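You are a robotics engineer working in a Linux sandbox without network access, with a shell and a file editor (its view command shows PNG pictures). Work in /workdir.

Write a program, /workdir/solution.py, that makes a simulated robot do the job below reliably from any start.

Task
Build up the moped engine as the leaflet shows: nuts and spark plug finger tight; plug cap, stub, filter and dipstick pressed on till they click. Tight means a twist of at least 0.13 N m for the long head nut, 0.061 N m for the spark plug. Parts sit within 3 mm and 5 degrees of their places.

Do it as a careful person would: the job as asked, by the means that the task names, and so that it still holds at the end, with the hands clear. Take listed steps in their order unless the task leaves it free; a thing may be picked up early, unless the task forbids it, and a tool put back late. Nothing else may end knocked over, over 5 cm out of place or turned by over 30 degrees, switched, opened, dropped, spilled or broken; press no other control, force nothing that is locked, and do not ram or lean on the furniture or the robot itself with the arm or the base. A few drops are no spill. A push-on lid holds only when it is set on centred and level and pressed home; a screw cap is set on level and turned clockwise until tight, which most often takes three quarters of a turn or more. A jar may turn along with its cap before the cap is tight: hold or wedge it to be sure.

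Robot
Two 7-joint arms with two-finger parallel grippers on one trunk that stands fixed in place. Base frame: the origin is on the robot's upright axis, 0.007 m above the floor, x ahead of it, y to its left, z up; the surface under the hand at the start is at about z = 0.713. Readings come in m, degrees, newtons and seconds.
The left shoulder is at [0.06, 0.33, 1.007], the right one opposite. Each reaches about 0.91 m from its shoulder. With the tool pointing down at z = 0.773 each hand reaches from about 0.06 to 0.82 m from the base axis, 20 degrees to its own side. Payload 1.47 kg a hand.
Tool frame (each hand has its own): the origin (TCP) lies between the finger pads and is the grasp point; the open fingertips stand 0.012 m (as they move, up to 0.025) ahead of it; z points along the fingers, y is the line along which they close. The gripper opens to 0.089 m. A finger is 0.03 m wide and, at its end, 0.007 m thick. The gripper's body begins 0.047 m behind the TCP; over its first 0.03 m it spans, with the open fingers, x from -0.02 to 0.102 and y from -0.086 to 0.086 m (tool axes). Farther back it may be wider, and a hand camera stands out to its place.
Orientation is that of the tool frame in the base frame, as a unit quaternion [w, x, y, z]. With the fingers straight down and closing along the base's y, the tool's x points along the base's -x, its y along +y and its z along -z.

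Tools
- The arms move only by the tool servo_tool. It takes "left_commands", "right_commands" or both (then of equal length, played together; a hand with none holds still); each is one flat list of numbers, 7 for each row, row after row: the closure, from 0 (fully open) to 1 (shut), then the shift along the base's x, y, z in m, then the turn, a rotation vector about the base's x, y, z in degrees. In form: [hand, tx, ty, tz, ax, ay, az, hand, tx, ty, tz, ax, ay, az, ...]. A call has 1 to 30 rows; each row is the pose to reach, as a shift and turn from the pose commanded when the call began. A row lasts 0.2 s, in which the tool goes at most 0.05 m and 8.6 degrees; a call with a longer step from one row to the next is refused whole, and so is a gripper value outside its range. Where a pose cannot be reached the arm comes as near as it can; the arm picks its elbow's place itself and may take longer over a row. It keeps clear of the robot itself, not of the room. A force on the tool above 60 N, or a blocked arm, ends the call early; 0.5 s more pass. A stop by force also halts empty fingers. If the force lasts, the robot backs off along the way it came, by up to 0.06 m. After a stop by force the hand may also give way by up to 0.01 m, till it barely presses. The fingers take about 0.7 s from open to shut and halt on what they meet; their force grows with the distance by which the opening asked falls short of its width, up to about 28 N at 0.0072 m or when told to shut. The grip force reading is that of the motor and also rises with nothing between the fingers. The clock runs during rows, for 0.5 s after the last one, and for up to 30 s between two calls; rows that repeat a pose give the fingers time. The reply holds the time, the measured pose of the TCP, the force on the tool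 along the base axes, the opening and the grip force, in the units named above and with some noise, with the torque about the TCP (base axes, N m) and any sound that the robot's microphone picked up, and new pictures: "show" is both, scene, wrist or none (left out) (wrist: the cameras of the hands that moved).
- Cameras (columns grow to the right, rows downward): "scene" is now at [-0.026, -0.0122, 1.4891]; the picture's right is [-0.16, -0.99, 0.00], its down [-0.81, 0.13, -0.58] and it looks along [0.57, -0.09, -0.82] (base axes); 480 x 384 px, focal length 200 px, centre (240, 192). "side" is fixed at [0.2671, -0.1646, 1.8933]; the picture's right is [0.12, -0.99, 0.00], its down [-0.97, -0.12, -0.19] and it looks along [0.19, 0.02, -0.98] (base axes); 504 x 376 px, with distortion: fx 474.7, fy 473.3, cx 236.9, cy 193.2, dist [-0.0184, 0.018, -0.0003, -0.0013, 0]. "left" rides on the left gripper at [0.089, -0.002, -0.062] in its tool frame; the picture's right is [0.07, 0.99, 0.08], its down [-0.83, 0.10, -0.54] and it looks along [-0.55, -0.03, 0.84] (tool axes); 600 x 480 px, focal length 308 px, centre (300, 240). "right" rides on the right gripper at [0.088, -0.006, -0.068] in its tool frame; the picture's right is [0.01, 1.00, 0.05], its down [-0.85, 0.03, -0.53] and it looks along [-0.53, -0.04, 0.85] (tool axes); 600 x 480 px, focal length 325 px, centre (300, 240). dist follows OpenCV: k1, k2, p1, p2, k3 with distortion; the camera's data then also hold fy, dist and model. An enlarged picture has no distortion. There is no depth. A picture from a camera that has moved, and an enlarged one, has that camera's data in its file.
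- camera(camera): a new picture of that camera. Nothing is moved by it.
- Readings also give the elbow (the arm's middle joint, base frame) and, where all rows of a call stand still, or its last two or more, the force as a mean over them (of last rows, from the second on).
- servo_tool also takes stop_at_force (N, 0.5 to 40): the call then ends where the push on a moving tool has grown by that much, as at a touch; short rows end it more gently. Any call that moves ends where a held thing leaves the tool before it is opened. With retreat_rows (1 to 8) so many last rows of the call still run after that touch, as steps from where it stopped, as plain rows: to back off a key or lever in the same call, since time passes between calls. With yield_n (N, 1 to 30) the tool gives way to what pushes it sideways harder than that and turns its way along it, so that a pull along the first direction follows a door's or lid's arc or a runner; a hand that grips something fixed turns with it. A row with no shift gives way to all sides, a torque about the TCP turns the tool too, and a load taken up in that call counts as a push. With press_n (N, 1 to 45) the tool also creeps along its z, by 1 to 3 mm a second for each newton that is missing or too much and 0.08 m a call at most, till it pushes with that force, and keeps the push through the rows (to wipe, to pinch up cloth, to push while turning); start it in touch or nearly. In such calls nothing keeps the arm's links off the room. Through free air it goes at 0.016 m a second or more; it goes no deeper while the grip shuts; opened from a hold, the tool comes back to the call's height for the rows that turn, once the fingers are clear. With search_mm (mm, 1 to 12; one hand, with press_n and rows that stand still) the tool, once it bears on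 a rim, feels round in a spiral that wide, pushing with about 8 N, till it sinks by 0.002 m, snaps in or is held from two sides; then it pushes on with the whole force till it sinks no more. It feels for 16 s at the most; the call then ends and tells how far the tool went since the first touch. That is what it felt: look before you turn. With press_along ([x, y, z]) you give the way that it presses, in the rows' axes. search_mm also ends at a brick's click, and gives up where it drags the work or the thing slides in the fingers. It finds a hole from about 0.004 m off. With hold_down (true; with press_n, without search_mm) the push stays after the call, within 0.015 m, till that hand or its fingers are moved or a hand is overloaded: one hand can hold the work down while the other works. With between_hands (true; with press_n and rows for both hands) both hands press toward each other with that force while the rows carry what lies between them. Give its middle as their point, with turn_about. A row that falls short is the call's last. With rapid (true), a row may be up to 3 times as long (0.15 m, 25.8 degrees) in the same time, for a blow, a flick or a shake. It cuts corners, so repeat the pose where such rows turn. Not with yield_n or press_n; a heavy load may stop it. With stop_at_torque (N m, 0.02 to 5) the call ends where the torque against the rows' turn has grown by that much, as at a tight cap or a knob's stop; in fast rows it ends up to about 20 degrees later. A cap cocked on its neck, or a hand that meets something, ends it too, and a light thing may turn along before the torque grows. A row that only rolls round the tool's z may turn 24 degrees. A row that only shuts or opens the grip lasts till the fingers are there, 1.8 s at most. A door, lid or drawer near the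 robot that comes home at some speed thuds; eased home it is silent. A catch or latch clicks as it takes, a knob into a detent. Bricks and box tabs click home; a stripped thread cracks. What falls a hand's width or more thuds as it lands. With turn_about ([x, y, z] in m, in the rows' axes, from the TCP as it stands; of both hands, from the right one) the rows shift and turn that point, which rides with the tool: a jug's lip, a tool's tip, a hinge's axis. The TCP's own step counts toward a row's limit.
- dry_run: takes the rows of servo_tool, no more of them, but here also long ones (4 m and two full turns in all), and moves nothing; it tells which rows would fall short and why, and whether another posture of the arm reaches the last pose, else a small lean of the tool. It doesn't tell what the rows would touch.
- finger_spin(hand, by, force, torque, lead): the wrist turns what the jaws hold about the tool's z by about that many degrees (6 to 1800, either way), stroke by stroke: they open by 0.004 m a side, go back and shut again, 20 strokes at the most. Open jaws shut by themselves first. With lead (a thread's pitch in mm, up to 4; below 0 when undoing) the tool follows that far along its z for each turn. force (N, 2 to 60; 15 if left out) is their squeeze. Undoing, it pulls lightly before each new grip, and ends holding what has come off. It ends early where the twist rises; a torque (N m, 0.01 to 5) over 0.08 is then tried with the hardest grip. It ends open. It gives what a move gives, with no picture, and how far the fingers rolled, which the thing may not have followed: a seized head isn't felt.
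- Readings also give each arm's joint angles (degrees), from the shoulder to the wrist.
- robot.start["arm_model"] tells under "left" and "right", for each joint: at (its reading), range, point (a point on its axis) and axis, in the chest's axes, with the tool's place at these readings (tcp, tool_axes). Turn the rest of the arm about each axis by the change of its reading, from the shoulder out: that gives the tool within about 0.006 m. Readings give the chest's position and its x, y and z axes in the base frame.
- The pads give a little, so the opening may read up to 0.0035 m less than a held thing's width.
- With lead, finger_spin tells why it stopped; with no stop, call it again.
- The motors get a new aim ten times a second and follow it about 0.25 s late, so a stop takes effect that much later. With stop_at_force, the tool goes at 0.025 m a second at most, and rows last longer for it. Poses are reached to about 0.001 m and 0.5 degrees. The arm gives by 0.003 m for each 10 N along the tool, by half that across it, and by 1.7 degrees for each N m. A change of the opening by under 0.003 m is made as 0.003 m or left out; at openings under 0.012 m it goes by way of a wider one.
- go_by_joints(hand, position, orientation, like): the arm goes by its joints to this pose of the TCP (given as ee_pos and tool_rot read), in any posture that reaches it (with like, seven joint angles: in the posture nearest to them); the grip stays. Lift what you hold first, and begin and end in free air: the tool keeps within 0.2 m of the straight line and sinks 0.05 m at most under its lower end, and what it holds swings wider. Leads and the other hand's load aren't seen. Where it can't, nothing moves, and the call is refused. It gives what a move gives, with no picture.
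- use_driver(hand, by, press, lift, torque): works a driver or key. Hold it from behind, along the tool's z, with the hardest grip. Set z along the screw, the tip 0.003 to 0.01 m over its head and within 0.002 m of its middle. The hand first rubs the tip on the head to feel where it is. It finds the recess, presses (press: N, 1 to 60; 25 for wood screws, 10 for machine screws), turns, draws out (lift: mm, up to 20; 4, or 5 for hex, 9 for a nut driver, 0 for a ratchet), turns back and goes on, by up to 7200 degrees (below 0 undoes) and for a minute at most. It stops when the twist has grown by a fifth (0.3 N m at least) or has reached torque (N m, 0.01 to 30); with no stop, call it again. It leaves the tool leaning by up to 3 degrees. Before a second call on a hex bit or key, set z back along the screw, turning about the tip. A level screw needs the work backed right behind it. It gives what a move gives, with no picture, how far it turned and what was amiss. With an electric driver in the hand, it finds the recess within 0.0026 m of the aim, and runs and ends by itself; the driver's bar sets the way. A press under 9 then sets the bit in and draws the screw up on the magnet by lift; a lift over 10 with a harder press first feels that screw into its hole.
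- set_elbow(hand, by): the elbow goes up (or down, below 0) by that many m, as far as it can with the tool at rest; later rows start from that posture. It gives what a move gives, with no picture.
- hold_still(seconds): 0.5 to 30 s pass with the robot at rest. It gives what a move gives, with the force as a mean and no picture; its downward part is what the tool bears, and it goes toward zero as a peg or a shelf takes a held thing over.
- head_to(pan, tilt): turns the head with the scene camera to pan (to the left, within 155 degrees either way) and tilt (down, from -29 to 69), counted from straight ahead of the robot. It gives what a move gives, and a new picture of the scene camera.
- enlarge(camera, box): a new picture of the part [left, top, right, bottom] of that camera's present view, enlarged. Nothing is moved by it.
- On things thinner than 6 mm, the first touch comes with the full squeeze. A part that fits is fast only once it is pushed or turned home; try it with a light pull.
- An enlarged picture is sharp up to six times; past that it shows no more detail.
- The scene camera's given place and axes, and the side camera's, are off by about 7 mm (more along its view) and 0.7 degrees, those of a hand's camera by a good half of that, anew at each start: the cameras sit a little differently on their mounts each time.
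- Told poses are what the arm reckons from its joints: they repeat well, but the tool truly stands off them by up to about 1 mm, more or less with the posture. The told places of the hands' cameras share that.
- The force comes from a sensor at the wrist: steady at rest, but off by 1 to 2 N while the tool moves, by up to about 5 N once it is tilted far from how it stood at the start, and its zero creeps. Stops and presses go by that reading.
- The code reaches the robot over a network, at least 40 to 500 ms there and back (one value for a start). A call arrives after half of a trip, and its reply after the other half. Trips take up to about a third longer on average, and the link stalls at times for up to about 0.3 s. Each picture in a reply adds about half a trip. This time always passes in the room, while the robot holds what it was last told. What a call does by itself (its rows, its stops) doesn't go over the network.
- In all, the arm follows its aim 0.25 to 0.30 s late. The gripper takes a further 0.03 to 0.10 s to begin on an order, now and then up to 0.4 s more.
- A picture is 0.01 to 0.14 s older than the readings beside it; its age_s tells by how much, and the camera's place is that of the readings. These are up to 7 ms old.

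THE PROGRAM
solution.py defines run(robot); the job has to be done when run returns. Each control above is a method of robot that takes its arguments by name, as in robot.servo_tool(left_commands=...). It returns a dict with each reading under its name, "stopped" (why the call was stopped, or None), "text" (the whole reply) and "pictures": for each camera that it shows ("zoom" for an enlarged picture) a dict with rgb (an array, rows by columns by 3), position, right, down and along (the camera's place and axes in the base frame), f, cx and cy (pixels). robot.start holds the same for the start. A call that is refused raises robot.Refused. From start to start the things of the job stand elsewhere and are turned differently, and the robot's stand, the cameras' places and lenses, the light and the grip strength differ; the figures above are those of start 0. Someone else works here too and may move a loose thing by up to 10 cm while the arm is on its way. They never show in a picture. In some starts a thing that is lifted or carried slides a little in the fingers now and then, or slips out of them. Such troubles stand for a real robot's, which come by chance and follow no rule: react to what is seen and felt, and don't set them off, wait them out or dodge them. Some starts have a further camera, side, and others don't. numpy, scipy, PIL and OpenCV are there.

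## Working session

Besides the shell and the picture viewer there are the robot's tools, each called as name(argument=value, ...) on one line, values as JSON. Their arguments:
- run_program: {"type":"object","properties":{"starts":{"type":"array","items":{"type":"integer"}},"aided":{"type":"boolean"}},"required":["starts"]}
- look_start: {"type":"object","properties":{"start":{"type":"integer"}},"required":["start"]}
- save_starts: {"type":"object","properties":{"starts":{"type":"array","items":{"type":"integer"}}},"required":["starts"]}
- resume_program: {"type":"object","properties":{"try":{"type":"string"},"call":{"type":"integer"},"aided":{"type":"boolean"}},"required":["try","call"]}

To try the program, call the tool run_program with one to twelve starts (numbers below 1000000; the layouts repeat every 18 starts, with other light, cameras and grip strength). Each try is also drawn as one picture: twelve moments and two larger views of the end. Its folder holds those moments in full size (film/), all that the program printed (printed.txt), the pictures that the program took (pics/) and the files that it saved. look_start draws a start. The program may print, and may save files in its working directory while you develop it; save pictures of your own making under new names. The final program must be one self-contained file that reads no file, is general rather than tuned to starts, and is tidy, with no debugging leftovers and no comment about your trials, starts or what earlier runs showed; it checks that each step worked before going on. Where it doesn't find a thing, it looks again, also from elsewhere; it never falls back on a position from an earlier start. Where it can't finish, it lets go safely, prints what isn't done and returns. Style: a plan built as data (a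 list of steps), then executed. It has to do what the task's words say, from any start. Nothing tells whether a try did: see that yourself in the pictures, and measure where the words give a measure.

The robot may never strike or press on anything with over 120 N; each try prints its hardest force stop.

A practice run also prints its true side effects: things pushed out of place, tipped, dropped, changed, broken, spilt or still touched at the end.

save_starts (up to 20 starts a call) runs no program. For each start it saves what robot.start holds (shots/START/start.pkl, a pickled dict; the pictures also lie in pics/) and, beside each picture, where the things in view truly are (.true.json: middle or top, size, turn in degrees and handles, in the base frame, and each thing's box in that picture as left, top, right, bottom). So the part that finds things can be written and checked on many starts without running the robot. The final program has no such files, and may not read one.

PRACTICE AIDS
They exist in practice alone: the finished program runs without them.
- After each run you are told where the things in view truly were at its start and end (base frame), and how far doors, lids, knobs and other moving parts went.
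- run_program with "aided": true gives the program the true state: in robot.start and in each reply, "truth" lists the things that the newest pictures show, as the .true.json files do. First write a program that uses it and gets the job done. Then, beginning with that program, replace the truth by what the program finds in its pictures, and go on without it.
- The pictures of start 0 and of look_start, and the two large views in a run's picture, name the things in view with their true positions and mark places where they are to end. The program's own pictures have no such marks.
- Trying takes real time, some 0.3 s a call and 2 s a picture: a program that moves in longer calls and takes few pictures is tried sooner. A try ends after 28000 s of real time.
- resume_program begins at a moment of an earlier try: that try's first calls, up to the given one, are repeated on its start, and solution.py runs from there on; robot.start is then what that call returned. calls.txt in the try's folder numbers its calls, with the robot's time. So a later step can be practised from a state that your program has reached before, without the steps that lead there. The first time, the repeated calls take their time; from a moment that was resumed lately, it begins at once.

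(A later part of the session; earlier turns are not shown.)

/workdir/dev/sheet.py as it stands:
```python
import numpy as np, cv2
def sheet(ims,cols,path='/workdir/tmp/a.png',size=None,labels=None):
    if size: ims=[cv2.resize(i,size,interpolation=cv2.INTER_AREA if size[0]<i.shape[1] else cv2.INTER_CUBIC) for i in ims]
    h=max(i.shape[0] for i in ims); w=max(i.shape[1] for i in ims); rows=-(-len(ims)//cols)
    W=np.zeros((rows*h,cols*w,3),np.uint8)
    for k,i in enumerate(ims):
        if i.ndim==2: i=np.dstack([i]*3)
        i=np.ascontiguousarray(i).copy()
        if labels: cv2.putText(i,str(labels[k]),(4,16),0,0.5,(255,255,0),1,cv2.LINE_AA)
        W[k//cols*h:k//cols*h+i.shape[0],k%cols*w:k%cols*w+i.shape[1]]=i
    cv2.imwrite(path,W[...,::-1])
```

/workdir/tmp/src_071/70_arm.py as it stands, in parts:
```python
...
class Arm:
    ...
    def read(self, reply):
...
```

```bash
cd /workdir; cat src/70_arm.py
```

```text
# ---------------------------------------------------------------- moving an arm

OPENING, SQUEEZE = 9 * MM, 12 * MM
FULL_PUSH = 45
CRAMPED = 0.65
LET_SLIP = "left the tool"
CHANCE = np.random.default_rng(0)


class Slipped(Trouble):
    """What the hand held has left it."""


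class Refusal(Trouble):
    """The robot would not do as it was asked."""


def between(A, B, share):
    """The pose that far along the straight way from A to B."""
    change = Rotation.from_rotvec(share * turn_between(A, B), degrees=True).as_matrix()
    return pose(change @ A[:3, :3], A[:3, 3] + share * (B - A)[:3, 3])


def shortest_path(nodes, is_free):
    """The postures that lead from the first node to the second along free edges, if there are any."""
    lengths = abs(nodes[:, None] - nodes).max(2) + 0.2 * norm(nodes[:, None] - nodes, axis=2) + 40
    free, path = set(), [0]
    while path[-1] != 1:
        a, b = path[-1], dijkstra(lengths, indices=1, return_predecessors=True)[1][path[-1]]
        if b < 0:
            return []
        if (a, b) in free or is_free(np.linspace(nodes[a], nodes[b], int(lengths[a, b] / 3.5))):
            free.add((a, b))
            path.append(b)
        else:
            lengths[a, b] = lengths[b, a] = np.inf
            path = [0]
    return list(nodes[path[1:]])


def closure(gap):
    return float(np.clip(1 - gap / FULL_GAP, 0, 1))


class Arm:
    """One arm with its hand and camera: what it last read, and the ways to move it."""

    def __init__(self, robot, bench, name):
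        self.robot, self.bench, self.name, self.side = robot, bench, name, 1 if name == "left" else -1
        start = robot.start
        self.chain = Chain(start["arm_model"][name], pose(np.transpose(start["chest axes"]), start["chest position"]))
        self.read(start)
        self.lens = start["pictures"][name]
        self.mounts, self.fix = [inv(self.tool) @ told_pose(self.lens)], np.eye(4)
        self.eye = tuple(self.mounts[0][:3, 3])
        self.aim, self.closure, self.parked = self.tool, closure(self.gap), self.bulk()
        self.held = self.grip = self.held_width = self.other = self.ground = None

    def read(self, reply):
        self.joints, self.force, self.torque, self.gap, (w, x, y, z), position = (
            np.array(reply[f"{self.name}_{key}"])[()]
            for key in ("joint angles", "wrist_force", "torque", "finger_gap", "tool_rot", "ee_pos"))
        self.force = np.array(reply.get(f"{self.name}_mean force", self.force))
        self.tool = pose(Rotation.from_quat([x, y, z, w]).as_matrix(), position)
        for sound in re.findall("click|snap|pop", str(reply.get("heard"))):
            self.bench.clicked = sound != "pop"

    def call(self, control, aim=None, **arguments):
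        """Runs a control and tells why it stopped early, if it did. Keeps track of the aim and of what is held."""
        try:
            reply = getattr(self.robot, control)(**arguments)
        except self.robot.Refused as refusal:
            raise Refusal(f"the {self.name} arm refused: {refusal}")
        self.read(reply)
        stopped = reply["stopped"] or ""
        if LET_SLIP in stopped:
            self.read(self.robot.hold_still(seconds=0.5))
        arrived = aim is not None and not stopped and norm((aim - self.tool)[:3, 3]) < 2 * MM
        self.aim = between(aim, self.tool, 0.4) if arrived else self.tool
        if self.held:
            self.held.pose = self.tool @ self.grip
            if self.gap < self.held_width - 5 * MM:
                part, self.held = self.held, None
                part.pose = raised(part.pose, self.bench.height - part.bottom)
                raise Slipped(f"the {part.kind.name} slipped out")
        return stopped

    # ---- looking

    @property
    def mount(self):
        """The camera's told pose in the tool frame."""
        mounts = np.array(self.mounts)
        return pose(Rotation.from_matrix(mounts[:, :3, :3]).mean().as_matrix(), mounts[:, :3, 3].mean(0))

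    def adjust(self, views, correction):
        """Corrects the camera's pose, for these views and all later ones."""
        self.fix = self.fix @ correction
        for view in views:
            view.camera = view.camera @ correction

    def look(self, points=None):
        """A view from where the hand is: the whole picture, or as much of it as shows the points."""
        if points is None:
            picture = self.robot.camera(camera=self.name)["pictures"][self.name]
        else:
            whole = View(self.lens, self.tool @ self.mount @ self.fix)
            pixels = whole.project(points)
            half = whole.size * np.clip((np.ptp(pixels, axis=0) / whole.size).max(), 0.2, 1) / 2
            middle = ((pixels.min(0) + pixels.max(0)) / 2).clip(half, whole.size - half)
            box = np.r_[middle - half, middle + half].round(2).tolist()
            picture = self.robot.enlarge(camera=self.name, box=box)["pictures"]["zoom"]
        self.mounts.append(inv(self.tool) @ told_pose(picture))
        self.tool = told_pose(picture) @ inv(self.mount)
        fingers = Thing(finger_shape(self.gap), self.tool)
        return View(picture, told_pose(picture) @ self.fix, [fingers], None if points is None else self.ground)

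    # ---- room to move

    def hand(self, gap, part=None, grip=None):
        """The hand, with a part in it, as balls in the tool frame."""
        group = hand_balls(round(gap, 4), self.eye)
        if part is None:
            return group
        load = balls(part.shape.corners.min(0) / MM, part.shape.corners.max(0) / MM + 8 * Z, 4)
        return np.r_[group, carried(grip[None], load)[0]]

    def bulk(self):
        """The arm with its hand, as it stands, as a few balls."""
        return np.r_[self.chain.links(self.joints[None])[0, :, :4], [[*apply(self.tool, -0.07 * Z), 0.11]]]

    def link_crowding(self, joints):
        """How near the arm's links come to the room and to the other, parked arm, for each link in each posture."""
        links, others = self.chain.links(joints), self.other.parked
        gaps = norm(links[:, :, None, :3] - others[:, :3], axis=3) - others[:, 3] - links[:, :, None, 3]
        return np.maximum(self.bench.crowding(links, [self.held]), 1 - gaps.min(2) / 0.15)

    def postures(self, ways):
        """For each way, a list of tool poses, the easiest joint angles to begin it in, and how hard it is then."""
        ways = np.array(ways)
        index, first = self.chain.postures(ways[:, 0])
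        joints, hardness = first, np.zeros(len(index))
        for k in range(ways.shape[1] if len(index) else 0):
            joints, reached = self.chain.solve(ways[index, k], joints)
            hardness = np.max([hardness, self.chain.strain(joints), self.link_crowding(joints).max(1), ~reached], 0)
        cost = np.where(hardness < 0.8, hardness ** 2, np.inf)
        cost += abs(first[:, 2]) / 500 + abs(first[:, 4]) / 1000 + abs(first - self.joints).max(1, initial=0) / 1500
        chosen, costs = np.zeros((len(ways), 7)), np.full(len(ways), np.inf)
        order = np.argsort(-cost)
        chosen[index[order]], costs[index[order]] = first[order], cost[order]
        return chosen, costs

    def costs(self, ways, gap, but=()):
        """How awkward each of the ways is for the hand, so far open, and for the arm; infinite if impossible."""
        ways, hand = np.array(ways), self.hand(gap)
        costs, live = np.zeros(len(ways)), np.arange(len(ways))
        for poses in ways.transpose(1, 0, 2, 3)[::-1]:
            costs[live] = np.maximum(costs[live], self.bench.crowding(carried(poses[live], hand), but).max(1))
            live = live[costs[live] < 0.85]
        total = np.full(len(ways), np.inf)
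        if len(live):
            total[live] = costs[live] ** 2 + self.postures(ways[live])[1]
        return total

    def lifted(self, joints):
        """Postures with the hand higher than in this one, and nearer to the shoulder where it has to be."""
        T = self.chain.forward(joints[None])[0][0]
        inward = unit((self.chain.shoulder - T[:3, 3]) * (1, 1, 0))
        found = []
        for rise in (0.06, 0.16, max(0.22, self.bench.height + 0.4 - T[2, 3])):
            targets = np.array([shift(rise * Z + by * inward) @ T for by in (0, 0.04, 0.1, 0.18, -0.08)])
            options, reached = self.chain.solve(targets, np.tile(joints, (len(targets), 1)), swivel=0)
            found += list(options[reached & (self.chain.strain(options) < 0.75)][:1])
        return found

    def hand_crowding(self, poses):
        """How near the hand, with what it holds, comes to the room in each of the poses."""
        hand = self.hand(self.gap, self.held, self.grip).copy()
        hand[:, 4] = 50 * MM
        return self.bench.crowding(carried(poses, hand), [self.held]).max(1)

    def doors(self, T):
        """Roomier poses from which a straight way leads to a cramped one, the best first."""
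        cramped, steps, found = self.hand_crowding(T[None])[0], np.arange(1, 9) * 0.01, []
        for way in unit([-T[:3, 2], *grid(1, 1) + Z, *disc(1, 0.1, 8)]) if cramped > CRAMPED else ():
            poses = np.array([shift(by * way) @ T for by in steps])
            crowding = self.hand_crowding(poses)
            costs = np.maximum(crowding, 0.45) + steps - 0.05 * way[2]
            costs[(np.maximum.accumulate(crowding) > cramped + 0.03) | (crowding > cramped - 0.06)] = np.inf
            found.append((costs.min(), poses[costs.argmin()]))
        return [door for cost, door in sorted(found, key=lambda option: option[0])[:6] if np.isfinite(cost)]

    def route(self, goal):
        """Postures that lead to the goal through free air; the hand may have little room only near a cramped end."""
        def crowding(joints):
            return np.c_[self.link_crowding(joints), self.hand_crowding(self.chain.forward(joints)[0])]

        def is_free(steps):
            apart = (self.chain.forward(steps)[0][:, None] - self.chain.forward(ends)[0]) * (0.1, 0.1, 0.1, 1)
            allowed = np.tile(at_ends + 0.03, (len(steps), 1, 1))
            allowed[..., -1] -= taper * norm(apart, axis=(2, 3))
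            return (crowding(steps) <= np.maximum(allowed.max(1), tolerable)).all()

        ends = np.array([self.joints, goal])
        near, far = map(self.lifted, ends)
        nodes = [*ends, *near, *far]
        for one, other in itertools.permutations(near[-1:] + far[-1:], 2):
            nodes += [np.r_[one[:4], other[4:]], np.r_[other[0], one[1:]]]
        for end, swing in itertools.product(ends, (*ends[:, 0], 25, 50)):
            nodes.append(np.r_[swing, -30, 0, 115, end[4:]])
        at_ends = crowding(ends)
        for tolerable, taper in ((0.5, 1.5), (0.6, 0.7), (0.7, 0.2)) if at_ends[1].max() < 0.97 else ():
            path = shortest_path(np.array(nodes), is_free)
            if path:
                if tolerable > 0.5 or at_ends[:, -1].max() > CRAMPED: print("  route", tolerable, at_ends[:, -1].round(2), len(path))  #D
                return path
            for end in ends:
                beside = end + CHANCE.normal(0, 15, (80, 7))
                beside = beside[self.chain.strain(beside) < 0.75]
                nodes += list(beside[np.argsort(crowding(beside).max(1) + crowding((beside + end) / 2).max(1))[:5]])
        print("  no route", at_ends[:, -1].round(2), at_ends[:, :-1].max(1).round(2), ends.round())  #D
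        raise Trouble(f"the {self.name} arm has no free way")

    # ---- moves

    def swing(self, goal, splits=4):
        """Goes to a posture by the joints; in halves if that is refused or the tool would stray far on the way."""
        poses = self.chain.forward(np.linspace(self.joints, goal, 15))[0]
        places = poses[:, :3, 3]
        if (norm(places - np.linspace(places[0], places[-1], 15), axis=1).max() < 0.16
                and places[:, 2].min() > places[[0, -1], 2].min() - 0.035):
            x, y, z, w = Rotation.from_matrix(poses[-1, :3, :3]).as_quat().tolist()
            with suppress(Refusal):
                stopped = self.call("go_by_joints", poses[-1], hand=self.name, position=places[-1].tolist(),
                                    orientation=[w, x, y, z], like=goal.tolist())
                if LET_SLIP not in stopped:
                    return self.check(stopped)
        if not splits:
            raise Trouble(f"the {self.name} arm found no way")
        self.swing((self.joints + goal) / 2, splits - 1)
        self.swing(goal, splits - 1)

    def back_out(self):
        """Takes the hand gently out of a cramped place."""
        for door in self.doors(self.aim):
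            joints, reached = self.chain.solve(door[None], self.joints[None])
            if reached[0] and max(self.chain.strain(joints)[0], self.link_crowding(joints).max()) < 0.8:
                print("  out", ((door - self.aim)[:3, 3] / MM).round())  #D
                return self.move(door)

    def travel(self, *way):
        """Goes through free air to the first of these poses, in a posture that suits the later ones too."""
        entries = [*self.doors(way[0]), way[0]]
        goals, costs = self.postures([[entry, *way] for entry in entries])
        k = np.argmin(costs + 0.3 * np.arange(len(entries)))
        if np.isinf(costs[k]):
            raise Trouble(f"the place is out of the {self.name} arm's reach")
        self.back_out()
        for joints in self.route(goals[k]):
            self.swing(joints)
        if k < len(entries) - 1:
            print("  in", ((entries[k] - way[0])[:3, 3] / MM).round())  #D
            self.move(way[0])

    def park(self):
        ways = [[shift(0.24, y * self.side, 1.15) @ turn(Z, 180) @ DOWN] for y in (0.32, 0.27, 0.22, 0.17)]
        if all(norm(way[0] - self.tool) > 0.05 for way in ways):
            self.travel(*ways[np.argmin(self.postures(ways)[1] + 0.4 * np.arange(4))])
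        self.parked = self.bulk()

    def check(self, stopped):
        if stopped:
            raise Trouble(f"the {self.name} arm {stopped}")

    def servo(self, poses, **options):
        rows = [[self.closure, *(T - self.aim)[:3, 3], *turn_between(self.aim, T)] for T in poses]
        options[f"{self.name}_commands"] = np.ravel(rows).round(5).tolist()
        return self.call("servo_tool", poses[-1], **options)

    def straight(self, goal, speed, **options):
        """Goes straight to a pose, and on past a stop for a lost thing if nothing has been lost."""
        for _ in range(3):
            rows = max(norm((goal - self.aim)[:3, 3]) / (0.2 * speed), norm(turn_between(self.aim, goal)) / 7, 1)
            shares = np.linspace(0, 1, min(int(np.ceil(rows)), 30) + 1)[1:]
            stopped = self.servo([between(self.aim, goal, share) for share in shares], **options)
            if LET_SLIP not in stopped:
                break
        return stopped

    def move(self, goal):
        self.check(self.straight(goal, 0.025, stop_at_force=15))

    def feel(self, goal, force=4, speed=0.025):
        """Goes straight toward a pose, and tells whether something was in the way."""
        return bool(self.straight(goal, speed, stop_at_force=force))

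    def bear_down(self, force, rows, aside=0, **options):
        """Steps aside and creeps down till the hand pushes with that force. For more than a full push, rows sink."""
        sink = max(force - FULL_PUSH, 0) * 0.2 * MM * Z
        return self.servo([shift(aside - k * sink) @ self.aim for k in range(rows)], press_n=min(force, FULL_PUSH),
                          press_along=[0, 0, -1], **options)

    def push_till_click(self, most):
        """Pushes down harder and harder, and eases off. The aim leads by as much as the arm gives sideways."""
        start, lead, before = self.tool, 0, 10
        for force in (10, 15, 20, 26, 33, most, 3):
            if force < before or not self.bench.clicked:
                astray = apply(self.tool - start, fingertip(self.gap) * Z) * (1, 1, 0)
                aside = (lead - astray) * force / before - lead
                lead, before = 0 if self.bear_down(force, 9, aside, yield_n=4) else lead + aside, force
                print("   bore", force, (apply(self.tool - start, fingertip(0) * Z) / MM).round(1), self.force.round())  #D

    def shove(self, home):
        """Pushes down toward a pose, as hard as it takes, and eases off. Tells whether the hand has got there."""
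        self.feel(raised(home, -4 * MM), 6, 0.012)
        for force in (12, 20, 28, 36, 45, 45):
            if (self.tool - home)[2, 3] > 1.5 * MM:
                self.bear_down(force, 15, yield_n=2)
                print("  shoved", force, ((self.tool - home)[:3, 3] / MM).round(1))  #D
        self.bear_down(3, 12, yield_n=2)
        print("  eased", ((self.tool - home)[:3, 3] / MM).round(1))  #D
        return abs((self.tool - home)[2, 3]) < 2.8 * MM

    def set_gap(self, gap):
        self.closure = closure(gap)
        self.straight(self.aim, 1)

    def pinch(self, gap):
        """Shuts the fingers while they bear lightly on what is below them."""
        self.bear_down(5, 8)
        self.closure = closure(gap)
        self.bear_down(5, 8)

    def take(self, part):
        self.held, self.grip, self.held_width = part, inv(self.tool) @ part.pose, self.gap

    def release(self):
        self.held = None
        self.set_gap(self.held_width + OPENING)
```

```bash
cd /workdir; python3 - <<'E'
exec(open('dev/sheet.py').read())
import glob
ks=[71,76,85,86,97,99,109,115,119]
ims=[cv2.imread(glob.glob(f'runs/072_start172/pics/{k:03d}_*.png')[0])[...,::-1] for k in ks]
sheet(ims,3,size=(450,360),labels=ks)
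E
```

```text
(no output)
```

View /workdir/tmp/a.png

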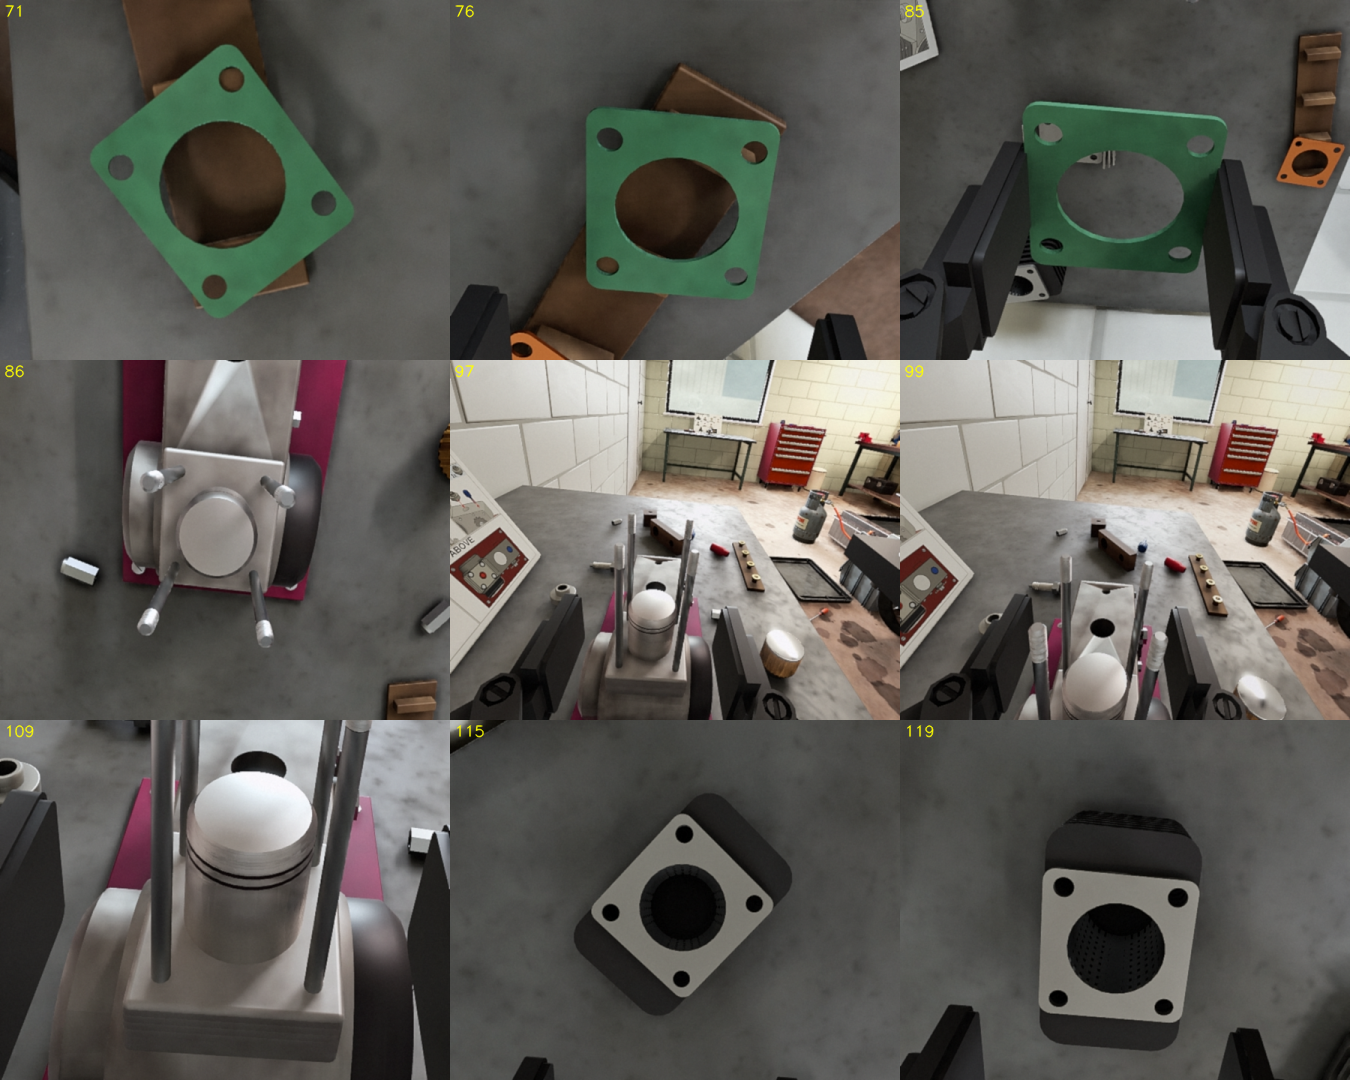

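```bash
cd /workdir; cat src/50_bench.py
```

```text
# ---------------------------------------------------------------- finding things on the bench

SHOULDER, EASY_REACH, REACH = (0.06, 0.33), 0.66, 0.84


def stretch(points):
    """How far the points are from the nearer shoulder, as seen from above."""
    return np.hypot(points[..., 0] - SHOULDER[0], abs(points[..., 1]) - SHOULDER[1])


def ranked(fits):
    return sorted(fits, key=lambda fit: -fit.score)


def stride(shape):
    """How far apart the places may be at which a shape is tried."""
    return np.clip(shape.radius / 25, 1.2 * MM, 2.4 * MM)


def distinct(shape, fits, known):
    """The fits that lie neither in a known thing nor in a better fit, the likeliest first."""
    kept = []
    for fit in ranked(fits):
        thing = Thing(shape, fit.pose)
        if not any(map(thing.lies_in, known)) and all(thing.distance([apply(other.pose, shape.middle)]) > 4 * MM
                                                      for other in kept):
            kept.append(fit)
    return kept


def clearest(views, points, screens, count):
    """The views that show most of the points, and largest."""
    shares = [v.sees(points, screens).mean() ** 2 / v.pixel_size(points.mean(0)) for v in views]
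    return [views[k] for k in np.argsort(shares)[::-1][:count] if shares[k] > 0]


def tinted(tones, hue, width=24):
    """Where tones are of that hue (degrees), or without colour if there is none."""
    chroma = tones[..., 1] + 1j * tones[..., 2]
    if hue is None:
        return abs(chroma) < 0.2
    return (abs(chroma) > 0.14) & (abs(np.angle(chroma / np.exp(1j * np.radians(hue)), deg=True)) < width)


def footprint(corners):
    """A filter that answers best to a patch which has just the corners' outline."""
    half = int(abs(corners[:, :2]).max()) + 10
    patch = np.zeros((2 * half + 1,) * 2, np.float32)
    cv2.fillConvexPoly(patch, cv2.convexHull((corners[:, :2] + half).round().astype(np.int32)), 1)
    return (cv2.GaussianBlur(patch, (0, 0), 1.2) - 0.5 * cv2.GaussianBlur(patch, (0, 0), 5)) / patch.sum()


class Bench:
    """The table and what is known to stand on it."""

    def __init__(self):
        self.table = self.walls = self.engine = self.surveyed = self.leaflet = self.size = None
        self.parts, self.mounted, self.unexplored, self.shapes, self.sightings = [], [], [], {}, {}
        self.stand, self.racks, self.clicked = Thing(Shape(**STAND, size=MM), np.eye(4)), [], False

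    def find_table(self, overview, views=()):
        """Finds the table, which has a wall at its back and one at its left: roughly, or finely with hand views."""
        top = Shape(**TABLE, size=MM)
        poses = [shift(0.62, 0, self.height if views else 0.72) @ turn(Z, yaw) for yaw in np.arange(-18, 19, 1.5)]
        fit = search(top, poses, grid(0.28, 0.01), [overview], 8 * MM, count=200)[0]
        fit = refine(top, fit.pose, [overview], (20, 20, 0 if views else 8, 0, 0, 3), 25 * MM, self.things(), count=900)
        if views:
            poses = [fit.pose @ turn(Z, by) for by in np.arange(-3, 3.1, 0.3)]
            fit = search(top, poses, grid(0.04, 0.003), views, 2.5 * MM, self.things(), 300)[0]
            fit = refine(top, fit.pose, views, (5, 5, 0, 0, 0, 1), 5 * MM, self.things(), count=900)
        self.table_score = fit.score  #D
        if fit.score < 0.2:
            raise Trouble("the table is not in view")
        self.table, self.walls = Thing(top, fit.pose), Thing(Shape(**WALLS, size=MM), fit.pose)

    def keep_above(self, height):
        """Has the hands stay that far (mm) above the table, on which unknown things stand."""
        self.unexplored = [Thing(Shape(bulk=[block(700, 1200, 0, height)], size=MM), self.table.pose)]

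    def keep_off(self, spots, top):
        """Has the hands stay off these spots, at one of which they have met something unseen."""
        post = Shape(bulk=[block(8, 8, -30, 0)], size=MM)
        self.unexplored += [Thing(post, shift(*spot[:2], top)) for spot in spots]

    @property
    def height(self):
        return self.table.pose[2, 3]

    def things(self, *but):
        return [t for t in (self.engine, self.leaflet, *self.parts) if t and t not in but]

    @property
    def fixtures(self):
        """The things that nobody moves and that cannot have been mistaken."""
        return [self.engine, self.leaflet, *self.mounted]

    def all_of(self, kind):
        return [part for part in self.parts if part.kind is kind]

    def hidden_share(self, part, eye):
        points = apply(part.pose, part.shape.corners[::5])
        return np.any([thing.hides(points, eye, -MM) for thing in self.things(part)], 0).mean()

    def crowding(self, group, but=()):
        """For each of the balls, the share of its room that something takes: 0 if none, from 1 on in touch."""
        flat = group.reshape(-1, 5)
        reach, gaps = flat[:, 3] + flat[:, 4], flat[:, 4].copy()
        for thing in filter(None, [self.table, self.walls, self.stand, *self.unexplored, *self.things(*but)]):
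            near = np.flatnonzero(norm(flat[:, :3] - thing.middle, axis=1) < thing.shape.radius + reach)
            gaps[near] = np.minimum(gaps[near], thing.distance(flat[near, :3]) - flat[near, 3])
        return (1 - gaps / flat[:, 4]).reshape(group.shape[:-1])

    def cells(self, step):
        """A grid over the table's top."""
        x, y, _ = self.table.shape.corners.max(0)
        return apply(self.table.pose, np.mgrid[-x:x:step, -y:y:step, :1][..., 0].transpose(1, 2, 0))

    def tops(self, spots):
        """The spots, let down onto the engine, a rack or the table."""
        levels = self.height + np.arange(210, -0.5, -0.5) * self.size
        columns = np.multiply(spots, (1, 1, 0))[:, None] + levels[:, None] * Z
        solid = np.zeros(columns.shape[:2], bool)
        for thing in (self.engine, *self.mounted, *self.racks):
            near = norm((spots - thing.middle)[:, :2], axis=1) < thing.shape.radius
            solid[near] |= thing.distance(columns[near].reshape(-1, 3)).reshape(-1, len(levels)) < 0.25 * MM
        return columns[np.arange(len(spots)), (solid & (levels < spots[:, 2:]) | (levels == levels[-1])).argmax(1)]

    def room(self, spots, part):
        """How much room a part has at the spots; less where a hand gets to it with difficulty."""
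        gaps = [thing.distance(spots) for thing in self.things(part) + self.racks]
        return np.min([*gaps, self.walls.distance(spots) - 0.1], 0) - np.maximum(stretch(spots) - EASY_REACH, 0)

    def free_places(self, part, rest):
        """Poses in which the part rests as in the given one, turned all ways, on bare spots of the table."""
        spots = self.cells(0.06)[2:-3, 3:-1].reshape(-1, 3)
        spots = spots[stretch(spots) < EASY_REACH + 0.04]
        room = np.minimum(self.room(spots, part) - part.shape.radius, 0.06)
        merit = room - 0.1 * norm(spots[:, :2] - (0.45, 0), axis=1)
        return np.array([shift(spot) @ turn(Z, yaw) @ resting(part.shape, rest)
                         for spot in spots[np.argsort(-merit)[:14]] for yaw in range(0, 360, 30)])

    def lanes(self, part):
        """Shifts that would get a part out from what it lies against, and how cramped each is; the best first."""
        pulls = disc(0.05, 0, 18)
        room = np.mean([self.room(part.middle + share * pulls, part) for share in (0.2, 0.5, 1)], 0)
        overhang = self.table.distance(np.r_[part.middle[:2], self.height] + 2 * pulls)
        return sorted(zip(pulls, 100 * (room.max() - room + overhang)), key=lambda lane: lane[1])

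    def ground(self, view):
        """The tones that the bare table has in a view."""
        if view.ground is None:
            cells = self.cells(0.015).reshape(-1, 3)
            bare = view.project(cells[view.sees(cells, [self.engine, self.leaflet])])
            view.ground = np.median(tones_of(sample(view.smooth, bare) if len(bare) > 9 else view.smooth[0]), 0)
        return view.ground

    def tones(self, view, colours):
        return tones_of(colours) - self.ground(view)

    def find_engine(self, views, spots):
        """Finds the engine, and by it the table's height and the size of the kit."""
        levels = self.height + np.arange(-30, 30) * MM
        over = spots[:, 2] - levels[:, None]
        level = levels[np.argmax(np.sum(abs(over) < 2.5 * MM, 1) - np.sum(abs(over + 15 * MM) < 11 * MM, 1))]
        found = []
        for size, tile in itertools.product((0.965, 1.03), grid(0.16, 0.16)):
            centre = np.r_[apply(self.table.pose, tile)[:2], level]
            poses = [shift(centre) @ turn(Z, heading(self.table.pose[:, 0]) + yaw) for yaw in range(-110, -69, 5)]
            near = clearest(views, centre + grid(0.1, 0.05) + 0.08 * Z, (), 4)
            if near:
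                found.append((search(Shape(**ENGINE, size=size * MM), poses, grid(0.08, 0.005), near, 2.5 * MM,
                                     count=150)[0], size))
        fits = []
        for fit, size in sorted(found, key=lambda f: -f[0].score)[:3]:
            near = clearest(views, apply(fit.pose, Shape(**ENGINE, size=MM).corners[::9]), (), 8)
            for reach in (6 * MM, 4 * MM, 2.5 * MM):
                fit = refine(Shape(**ENGINE, size=size * MM), fit.pose, near, (5, 5, 4, 0, 0, 3), reach, growth=0.03,
                             count=600)
                size *= fit.growth
            fits.append(fit._replace(growth=size))
        fit = ranked(fits)[0]
        if fit.score < 0.35:
            raise Trouble("the engine is not in view")
        self.size, self.surveyed = fit.growth * MM, fit.pose
        self.engine = Thing(Shape(**ENGINE, size=self.size), fit.pose)
        self.table.pose = shift(Z * (fit.pose[2, 3] - self.height)) @ self.table.pose

    def lift(self, by):
        for thing in (self.table, self.engine, self.leaflet):
            thing.pose = raised(thing.pose, by)
        self.surveyed = self.engine.pose

    def height_error(self, views):
        """How much higher than it is the engine appears in these views."""
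        engine = self.engine
        near = clearest(views, apply(engine.pose, engine.shape.corners[::9]), (), 8)
        return (refine(engine.shape, engine.pose, near, (3, 3, 3, 0, 0, 1), 4 * MM, count=600).pose - engine.pose)[2, 3]

    def find_leaflet(self, overview, views):
        plain = [overview.without_print(0.03)] + [view.without_print(0.08) for view in views]
        poses = [shift(0.78, 0, self.height) @ turn(Z, yaw) for yaw in range(-20, 21, 2)]
        fits = []
        for size in np.arange(0.9, 1.12, 0.04) * MM:
            shape = Shape(**LEAFLET, size=size)
            fit = search(shape, poses, grid(0.3, 0.01), plain[:1], 7 * MM, count=200)[0]
            near = plain[:1] + clearest(plain[1:], apply(fit.pose, grid(0.22, 0.02, [Y])), [self.engine], 6)
            fit = search(shape, [fit.pose @ turn(Z, yaw) for yaw in range(-4, 5, 2)], grid(0.05, 0.004), near, 4 * MM,
                         [self.engine], 200)[0]
            fit = refine(shape, fit.pose, near, (15, 15, 0, 0, 1, 3), 12 * MM, [self.engine], growth=0.02)
            fits.append(fit._replace(growth=size * fit.growth))
        fit = ranked(fits)[0]
        self.leaflet = Thing(Shape(**LEAFLET, size=fit.growth), fit.pose)

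    def shape(self, kind):
        if kind.name not in self.shapes:
            self.shapes[kind.name] = Shape(**kind.drawing, size=self.size)
        return self.shapes[kind.name]

    def mosaic(self, views, cells, screens):
        """The mean of the tones that the views show at the cells, leaving out the screens."""
        total, weights = 0, 0.1
        for view in views:
            free = cv2.distanceTransform(np.pad(1 - view.cover(view.screens + screens), 1), cv2.DIST_L2, 3)
            weight = view.flatten((free[1:-1, 1:-1] - 2).clip(0, 15) / 15, cells)
            weight *= (cells - view.eye) @ view.camera[:3, 2] > 0
            total += view.flatten(self.tones(view, view.smooth), cells) * weight[..., None]
            weights += weight
        return total / weights[..., None]

    def hints(self, kind, rest, views, screens):
        """Places that suggest such a thing, the best first: by its ring if it stands, else as a patch."""
        shape, step = self.shape(kind), 1.5 * MM
        ringed = kind.ring and rest[2, 2] > 0.999
        cells = self.cells(step) + Z * apply(rest, self.size * kind.ring[1] * Z if ringed else shape.middle)
        tones = self.mosaic(views, cells, screens)
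        if ringed:
            v, u = np.mgrid[-20:21, -20:21]
            ring = np.exp(-(np.hypot(u, v) - self.size * kind.ring[0] / step) ** 2 + 2j * np.arctan2(v, u))
            field = edge_field(tones, 0.06) / abs(ring).sum()
            lure = cv2.filter2D(field[..., 0], -1, ring.real) + cv2.filter2D(field[..., 1], -1, ring.imag)
        else:
            lure = tinted(tones, kind.hue).astype(np.float32)
            if kind.hue is None:
                brush = cv2.getStructuringElement(cv2.MORPH_ELLIPSE, (45, 45) if kind is FILTER else (15, 15))
                light, dark = (cv2.morphologyEx(sign * tones[..., 0], cv2.MORPH_TOPHAT, brush) for sign in (1, -1))
                lure = np.maximum(light, 0.5 * dark) * (0.3 + 0.7 * lure)
            stamps = [footprint(apply(turn(Z, yaw) @ rest, shape.corners) / step) for yaw in range(0, 180, 12)]
            lure = np.max([cv2.filter2D(np.pad(lure[4:-4, 4:-4], 4), -1, stamp) for stamp in stamps], 0)
        for thing in screens:
            margin = 12 * MM if thing is self.leaflet else 3 * MM
            near = norm(cells - thing.middle, axis=2) < thing.shape.radius + margin
            lure[near] *= thing.distance(cells[near]) > margin
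        peaks = (lure == ndimage.maximum_filter(lure, int(min(1.6 * shape.radius, 0.05) / step))) & (lure > 0.01)
        peaks &= stretch(cells) < REACH
        peaks[-16:] = peaks[:, -16:] = False
        return cells[peaks][np.argsort(-lure[peaks])]

    def by_level(self, shape, fit):
        """The fit, marked down if the thing would be sunk in the table or, having tumbled, in the engine."""
        corners = apply(fit.pose, shape.corners)
        over_table = self.table.distance(corners * (1, 1, 0) + self.height * Z) < MM
        sunk = self.height - corners[over_table, 2].min(initial=np.inf)
        if fit.pose[2, 2] < 0.8:
            sunk = max(sunk, -self.engine.distance(corners).min() - 2 * MM)
        return fit._replace(score=fit.score * np.interp(sunk / MM, (3, 12), (1, 0.5)))

    def by_colour(self, kind, fit, views, screens):
        """The fit, marked down if little of the thing's face has the colour that it should have."""
        if kind is FILTER and fit.pose[2, 2] < 0.5:
            return fit if fit.pose[2, 2] < -0.7 else self.by_colour(PLEATS, fit, views, screens)
        face = apply(fit.pose, self.size * disc(*kind.face, 12))
        tones = np.vstack([self.tones(v, sample(v.smooth, v.project(face[v.sees(face, screens)]))) for v in views])
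        may_be_shaded = is_casting(kind) and fit.pose[2, 2] < 0.5
        lit = may_be_shaded | (tones[:, 0] + 0.6 * norm(tones[:, 1:], axis=1) > -0.4)
        return fit._replace(score=fit.score * min(1, 2 * np.sum(lit & tinted(tones, kind.hue)) / max(len(tones), 1)))

    def polish(self, kind, fits, views, screens, slack):
        """The best of these rough fits once they are refined."""
        shape = self.shape(kind)
        for count, kept in [(120, len(fits))] + [(400, 3), (400, 1)] * is_casting(kind):
            fits = [refine(shape, fit.pose, views, slack, 2 * stride(shape), screens, count=count)
                    for fit in ranked(fits)[:kept]]
            fits = [self.by_colour(kind, self.by_level(shape, fit), views, screens) for fit in fits]
        if kind is WASHER:
            fits = [by_evenness(shape, fit, views, screens) if abs(fit.pose[2, 2]) < 0.5 else fit for fit in fits]
        return ranked(fits)[0]

    def recognise(self, kind, place, views, rests, reach, screens, slack):
        """The best fit of such a thing within reach of a place, resting in one of these ways and turned any way."""
        shape, fits = self.shape(kind), []
        for rest in rests:
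            yaws = np.arange(0, 360 if abs(rest[2, 2]) < 0.999 else kind.period + 1e-3, min(0.3 / shape.radius, 12))
            poses = [shift(*place[:2], self.height) @ turn(Z, yaw) @ rest for yaw in yaws]
            fits += search(shape, poses, grid(reach, stride(shape)), views[:4], 0.7 * stride(shape), screens, 70)[:4]
        return self.polish(kind, ranked(fits)[:3 + len(rests)], views, screens, slack)

    def leaning(self, kind, near, views):
        """The best fit of such a thing near a pose, if it leans against something or hangs over the table's edge."""
        shape, fits = self.shape(kind), []
        spot = shift(*apply(near, shape.middle)[:2], max(self.height, Thing(shape, near).bottom - 6 * MM))
        poses = [spot @ resting(shape, turn(axis, by) @ near)
                 for axis in near[:3, :3].T if abs(axis[2]) < 0.8 for by in range(0, 360, 6)]
        for levels in (range(-3, 13, 3), range(-24, -3, 3)):
            offsets = np.concatenate([grid(shape.radius / 2, stride(shape)) + z * MM * Z for z in levels])
            fits += search(shape, poses, offsets, views, 0.7 * stride(shape), self.fixtures, 100)[:6]
        return self.polish(kind, fits, views, self.fixtures, (3, 3, 2, 4, 4, 8))

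    def find(self, kind, views, count, known):
        """Fits of things of that kind, apart from the known things, the likeliest first."""
        shape, fits = self.shape(kind), []
        for turned, support in [(turned, level) for tilt, level in kind.rests for turned in attitudes(kind, tilt)]:
            if sum(fit.score > (0.4 if kind.ring else 0.7) for fit in fits) >= count:
                break
            rest = resting(shape, turned, support * MM)
            reach = 4 * MM if kind.ring and rest[2, 2] > 0.999 else min(shape.radius / 2, 25 * MM)
            taken = [thing for thing in known if not (support and thing.is_rack)]
            for place in self.hints(kind, rest, views, taken)[:2 * count + 6]:
                near = clearest(views, place + grid(shape.radius, shape.radius), known, 6)
                if near:
                    fit = self.recognise(kind, place, near, [rest], reach, known, (3, 3, 1, 0, 0, 8))
                    fit.pose[2, 3] = self.height + rest[2, 3]
                    fits += distinct(shape, [fit], known)
        return distinct(shape, fits, known)

    def find_on_tops(self, kind, views, known):
        """Fits of things of that kind that have come to rest on a rack, on the engine or on its base plate."""
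        shape, cells, fits = self.shape(kind), self.cells(0.024).reshape(-1, 3), []
        spots = np.unique(self.tops(np.r_[cells + Z, cells + 8 * MM * Z]), axis=0)
        for spot in spots[spots[:, 2] > self.height + 2 * MM]:
            near = clearest(views, spot + grid(0.01, 0.01) + 8 * MM * Z, known, 4)
            if near:
                rests = [resting(shape, turned, spot[2] - self.height) for turned in attitudes(kind)]
                fits.append(self.recognise(kind, spot, near, rests, 18 * MM, known, (3, 3, 1, 0, 0, 8)))
        return distinct(shape, fits, known)

    def implied(self, kind, views):
        """Poses that follow from others: the washers' from their board; at first, the gasket rest's from its load."""
        if kind is WASHER:
            pegs = [board.pose @ shift(np.multiply((*peg, PEG_TOP), self.size))
                    for board in self.all_of(PEG_BOARD) for peg in PEGS]
            return sorted(pegs, key=lambda T: -likeness(self.shape(kind), T, views, self.fixtures))
        load = [part.middle[:2] for part in self.parts if kind is GASKET_REST and part.is_flat and not self.racks]
        return [shift(*(a + b) / 2, self.height) @ turn(Z, heading(a - b) + 90)
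                for a, b in itertools.combinations(load, 2)]

    def find_kit(self, views):
        """Finds anew all the things that are loose on the table."""
        self.parts = list(self.mounted)
        for kind, count in KIT:
            count -= len(self.all_of(kind))
            poses = (self.implied(kind, views)
                     or [fit.pose for fit in self.find(kind, views, count, self.things()) if fit.score > 0.24])
            self.parts += [Thing(self.shape(kind), T, kind) for T in poses[:count]]
        self.racks = [part for part in self.parts if part.is_rack]

    def confirm(self, part):
        """Takes in a part that was seen from close by, and forgets the loose things that were thought to be there."""
        others = [other for other in self.parts if other is not part]
        self.parts = [part] + [other for other in others if other in self.mounted or not part.lies_in(other)]

    def sight_engine(self, view, hand):
        """Corrects the place of the engine, with all that is on it, to where that hand last saw it from above."""
        drawing = {key: list(group) for key, group in ENGINE.items()}
        for part in self.mounted:
            inside = inv(self.engine.pose) @ part.pose
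            for key, group in drawing.items():
                group += [apply(inside, solid * self.size) / self.size for solid in part.kind.drawing.get(key, ())]
        shape, screens = Shape(**drawing, size=self.size), self.things(self.engine, *self.mounted)
        sight = view.rays(view.size[None] / 2)[0]
        axes = Rotation.align_vectors(sight, Z)[0].as_matrix()
        fit = search(shape, [self.surveyed], grid(4 * MM, 0.5 * MM, axes.T[:2]), [view], 0.5 * MM, screens, 2000)[0]
        fit = refine(shape, fit.pose, [view], (1, 1, 0.3, 0, 0, 0), MM, screens, axes, count=4000)
        note("engine", Thing(shape, self.surveyed), fit, [view], screens=screens)  #D
        if fit.score > 0.3 and angle(sight, -Z) < 68:
            self.sightings[hand] = fit.pose
        change = self.sightings.get(hand, self.surveyed) @ inv(self.engine.pose)
        for thing in (self.engine, *self.mounted):
            thing.pose = change @ thing.pose
```

```bash
cd /workdir; cat src/40_parts.py | head -120; cat dev/sv.py | head -80
```

```text
# ---------------------------------------------------------------- the kit (mm, at its nominal size)

STUDS = [(-24, -22), (24, 22), (-24, 22), (24, -22)]
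STUD_TOP, DECK, CASE_TOP = 207.5, 100, 90
INTAKE, BARE_CASE, OIL_HOLE = (86, 0), (113, 0), (140, 0)
PEGS, PEG_TOP, RIB_TOP = [(0, -69), (0, -23), (0, 23), (0, 69)], 16, 15.6
BARREL_FINS = [block(96, 60, z, z + 2.6, 11.6) for z in np.arange(13.4, 63, 6.7)]
HEAD_FINS = [block(2.3, w, 7, 32, at=(s * x, 0)) for s in (-1, 1) for x, w in ((36.5, 55), (41.5, 51), (46.5, 45.4))]


def holes(bore, radius, z):
    """The mouths of a bore and of the holes for the studs; those at a part's foot face down."""
    return [mouth[::1 if z else -1] for mouth in (disc(bore, z, 48), *(disc(radius, z, at=stud) for stud in STUDS))]


ENGINE = dict(
    solids=[block(235, 140, 0, 4, at=(57.5, 0)), block(122, 65.3, 89, CASE_TOP, at=(95, 0)),
            block(68.4, 61.5, 85, 99), lathe((17.8, DECK), (17.8, 142.4), (17.2, 143.4)),
            *(lathe((2.7, DECK), (2.7, 192), (3, 192), (3, 206), (2, STUD_TOP), sides=16, at=s) for s in STUDS)],
    bulk=[block(202, 63, 4, 89, at=(61, 0)), block(32, 80, 4, 13, at=(118, 0)),
          apply(shift(0, 0, 50) @ turn(X, 90), lathe((38, -52), (38, 53), (33, 58))),
          apply(shift(119, 0, 50) @ turn(X, 90), lathe((22, 32), (22, 46), sides=12))],
    marks=[disc(11.9, CASE_TOP, at=INTAKE), disc(4.3, CASE_TOP, at=OIL_HOLE),
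           *(disc(4.9, 6, 16, (x, y)) for x in (-48, 163) for y in (-58, 58))])

# hue: None for bare metal; period: the turn (degrees) after which it looks alike, 0 if it is round;
# ring: radius and height of the round edge that gives it away when it stands; face: those of a circle of its hue;
# rests: the ways it may be found, as its tilt and the height of what it rests on.
Kind = namedtuple("Kind", "name hue period ring face rests drawing")

BASE_GASKET = Kind("base gasket", 175, 180, (20, 1.5), (24, 1.5), [(0, RIB_TOP), (0, 0), (0, 7)], dict(
    solids=[block(68.1, 58.1, 0, 1.5, 5.3)], marks=holes(20, 4, 1.5)))
HEAD_GASKET = Kind("copper head gasket", 43, 180, (20, 1.5), (24, 1.5), [(0, RIB_TOP), (0, 0), (0, 7)], dict(
    solids=[block(64.1, 58.1, 0, 1.5, 5.3)], marks=holes(20, 4, 1.5)))
BARREL = Kind("cylinder barrel", None, 180, (19.6, 66), (25, 66), [(0, 0), (90, 0), (180, 0)], dict(
    solids=[block(96.2, 60.1, 61, 62.9, 11.6)], bulk=[block(62, 60, 0, 66, 5.4), block(95, 59.5, 10, 61, 12)],
    marks=[*holes(19.6, 3.9, 66), slab(62.2, 60.1, 66, 5.4)], tipped=dict(
        solids=[block(67.5, 60, 0, 8, 5.4), *BARREL_FINS, block(62, 60, 63, 66, 5.4)], bulk=[lathe((24, 6), (24, 63))],
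        marks=[*holes(19.6, 3.9, 66), *holes(19.6, 3.9, 0)], tipped=dict(
            solids=[block(67.5, 60, 0, 8, 5.4), BARREL_FINS[0]], bulk=[block(95, 59.5, 16, 63, 12)],
            marks=holes(19.6, 3.9, 0)))))
HEAD = Kind("cylinder head", None, 180, (7, 22), (14, 22), [(0, 0), (90, 0), (180, 0)], dict(
    solids=HEAD_FINS, bulk=[block(66, 60, 0, 22, 6), block(95.4, 60, 2, 5, 10)],
    marks=[*holes(7.1, 3.9, 22), slab(66.1, 60.1, 22, 6), slab(95.6, 60.1, 5, 10)], tipped=dict(
        solids=[block(95.6, 60, 0, 6, 10), block(66, 60, 11.5, 14, 6), block(66, 60, 19, 22, 6), *HEAD_FINS],
        bulk=[lathe((20, 6), (20, 19))], marks=[*holes(7.1, 3.9, 22), *holes(7.1, 3.9, 0)])))
WASHER = Kind("washer", 62, 0, (7.65, 4), (6, 4), [(0, 0), (0, 5), (0, PEG_TOP), (90, 0)], dict(
    solids=[lathe((7.65, 0), (7.65, 4))], marks=[disc(4.1, 4)]))
NUT = Kind("head nut", None, 60, (6.8, 22), (2, 13), [(90, 0), (0, 0), (90, 5)], dict(
    solids=[lathe((7.5, 0), (7.5, 22.1), sides=6), lathe((6.3, 21.5), (5.75, 24.6), (3.3, 26.5))],
    marks=[disc(3.3, 0)[::-1]]))
PLUG = Kind("spark plug", None, 0, (6, 59), (2, 42), [(95, 0), (0, 0), (0, 6)], dict(
    solids=[lathe((5.6, 0), (6.5, 1), (6.5, 13), (9.5, 13), (9.5, 16)), lathe((6, 24), (6, 59), (2.7, 59), (2.7, 66))],
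    bulk=[lathe((10, 16), (10, 24))]))
CAP = Kind("plug cap", 24, 0, (7, 43), (4, 22), [(90, 0), (0, 0), (180, 0)], dict(
    solids=[lathe((10.2, 0), (10.2, 29.8), (7.5, 34), (7.5, 41.8), (6, 44))], marks=[disc(8, 0)[::-1]]))
DIPSTICK = Kind("dipstick", 238, 0, (10, 48), (4, 40), [(90, 0), (0, 6), (180, 0)], dict(
    solids=[lathe((2.4, 0), (3.45, 2), (3.45, 18.6), (4.75, 21.9), (4.75, 30), (10.6, 30), (10.6, 47.2), (9, 49))]))
STUB = Kind("intake stub", None, 0, (6.9, 29), (14, 19), [(0, 0), (0, 6), (40, 0), (134, 0), (90, 0), (180, 0)], dict(
    solids=[lathe((7, 0), (11.9, 4.9), (11.9, 9.6), (18, 9.6), (18, 19.4), (9.9, 19.4), (9.9, 25), (8.8, 29))],
    marks=[disc(6.9, 29)]))
FILTER = Kind("air filter", None, 0, (21.9, 46), (10, 46), [(0, 0), (90, 0), (180, 0)], dict(
    solids=[lathe((14, 0), (14, 15.4), (21.9, 15.4), (21.9, 46))]))
PLEATS = FILTER._replace(name="pleats", hue=69, face=(21, 30))

DRILLED_BLOCK = Kind("drilled block", 47, 180, None, (10, 17), [(0, 0), (90, 0)], dict(solids=[block(40, 115, 0, 17)]))
CUBE = Kind("wooden cube", 47, 90, None, (13, 36), [(0, 0)], dict(solids=[block(35.5, 35.5, 0, 35.5)]))
PEG_BOARD = Kind("peg board", 47, 180, None, (10, 5), [(0, 0)], dict(
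    solids=[block(32, 180, 0, 5)], bulk=[lathe((5, 5), (5, PEG_TOP), sides=12, at=peg) for peg in PEGS],
    marks=[disc(7.65, PEG_TOP + 4, at=peg) for peg in PEGS]))
GASKET_REST = Kind("gasket rest", 47, 180, None, (12, 6), [(0, 0)], dict(
    solids=[block(40, 193, 0, 6), *(block(32, 8, 6, RIB_TOP, at=(0, y)) for y in (-80, -27, 27, 80))]))

# What is on the bench, and how many of each; the plainer to see, the earlier it is looked for.
KIT = [(BARREL, 1), (BASE_GASKET, 1), (HEAD_GASKET, 1), (GASKET_REST, 1), (HEAD, 1), (FILTER, 1), (PEG_BOARD, 1),
       (WASHER, 4), (DRILLED_BLOCK, 1), (CUBE, 1), (CAP, 1), (DIPSTICK, 1), (PLUG, 1), (STUB, 1), (NUT, 4)]

LEAFLET = dict(solids=[apply(turn(Y, 25), block(3, 420, 0, 310))], bulk=[block(190, 420, 0, 3, at=(95, 0))])
TABLE = dict(bulk=[block(700, 1200, -30, 0)], marks=[slab(700, 1200, 0)])
WALLS = dict(bulk=[block(3000, 1000, -1000, 2000, at=(0, 1095)), block(1000, 3000, -1000, 2000, at=(845, 0))])
STAND = dict(bulk=[block(400, 960, 0, 745, at=(-40, 0)), lathe((35, 0), (35, 1550), at=(-60, 0)),
                   *(lathe((62, 700), (62, 900), at=(60, y)) for y in (-330, 330))])


class Thing:
    """Something in the room: its shape and where it was last seen. A part has a kind, too."""

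    def __init__(self, shape, at, kind=None):
        self.shape, self.pose, self.kind = shape, at, kind

    @property
    def middle(self):
        return apply(self.pose, self.shape.middle)

    @property
    def top(self):
        return apply(self.pose, self.shape.corners)[:, 2].max()

    @property
    def bottom(self):
        return apply(self.pose, self.shape.corners)[:, 2].min()

    @property
    def tilt(self):
        return angle(self.pose[:3, 2], Z)

    @property
    def is_flat(self):
        return self.shape.middle[2] < MM

    @property
    def is_squat(self):
        """Whether it falls onto its base when it is let go half way over."""
        return self.shape.middle[2] < 0.6 * self.shape.corners[:, 1].max()

    @property
    def is_rack(self):
        return self.kind and not self.kind.ring

    def distance(self, points):
"""survey views and bench of a run"""
exec(open('/workdir/dev/off.py').read())
import json
KINDS={k.name:k for k in globals().values() if isinstance(k,Kind)}
TRUE={'base gasket':'base gasket','cylinder barrel':'finned cylinder barrel','copper head gasket':'copper head gasket','cylinder head':'cylinder head','washer':'thick washer','head nut':'long head nut','spark plug':'spark plug','plug cap':'spark plug cap','intake stub':'intake stub','air filter':'air filter','dipstick':'oil dipstick','drilled block':'drilled wooden block','wooden cube':'dipstick block','peg board':'washer peg board','gasket rest':'gasket rest'}
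def pic(f):
    d=json.load(open(f)); d['rgb']=cv2.imread(f[:-5]+'.png')[...,::-1].copy(); return d
def run_views(run,job,files):
    V=[]
    for f in files:
        a=job.arms['left' in os.path.basename(f)]; p=pic(f)
        V.append(View(p,told_pose(p)@a.fix,[Thing(finger_shape(FULL_GAP),told_pose(p)@inv(a.mount))]))
    return V
def survey_of(run):
    job=off_job(run,0); F=sorted(glob.glob(f'/workdir/runs/{run}/pics/*.json'),key=lambda f:int(os.path.basename(f).split('_')[0]))
    F=F[:min(k for k,f in enumerate(F) if 'zoom' in f)]
    return job,run_views(run,job,[f for f in F if ('left' in f or 'right' in f) and '/000_' not in f])
def truth_of(run):
    s=int(run.split('start')[1])%18+18
    return pickle.load(open('/workdir/data/truths.pkl','rb'))[s]
RUNS=[r.split('/')[-2] for r in sorted(glob.glob('/workdir/runs/0*/state_0.pkl')) if r.split('/')[-2]>'025']
def load_note(f):
    d=pickle.load(open(f,'rb')); d['V']=[View(v,v['camera'],[Thing(finger_shape(round(v['gap'],4)),v['tool'])]) for v in d['views']]; return d
def arm_of(job,v): return min(job.arms,key=lambda a:norm(v.screens[0].pose@a.mount@a.fix-v.camera))
```

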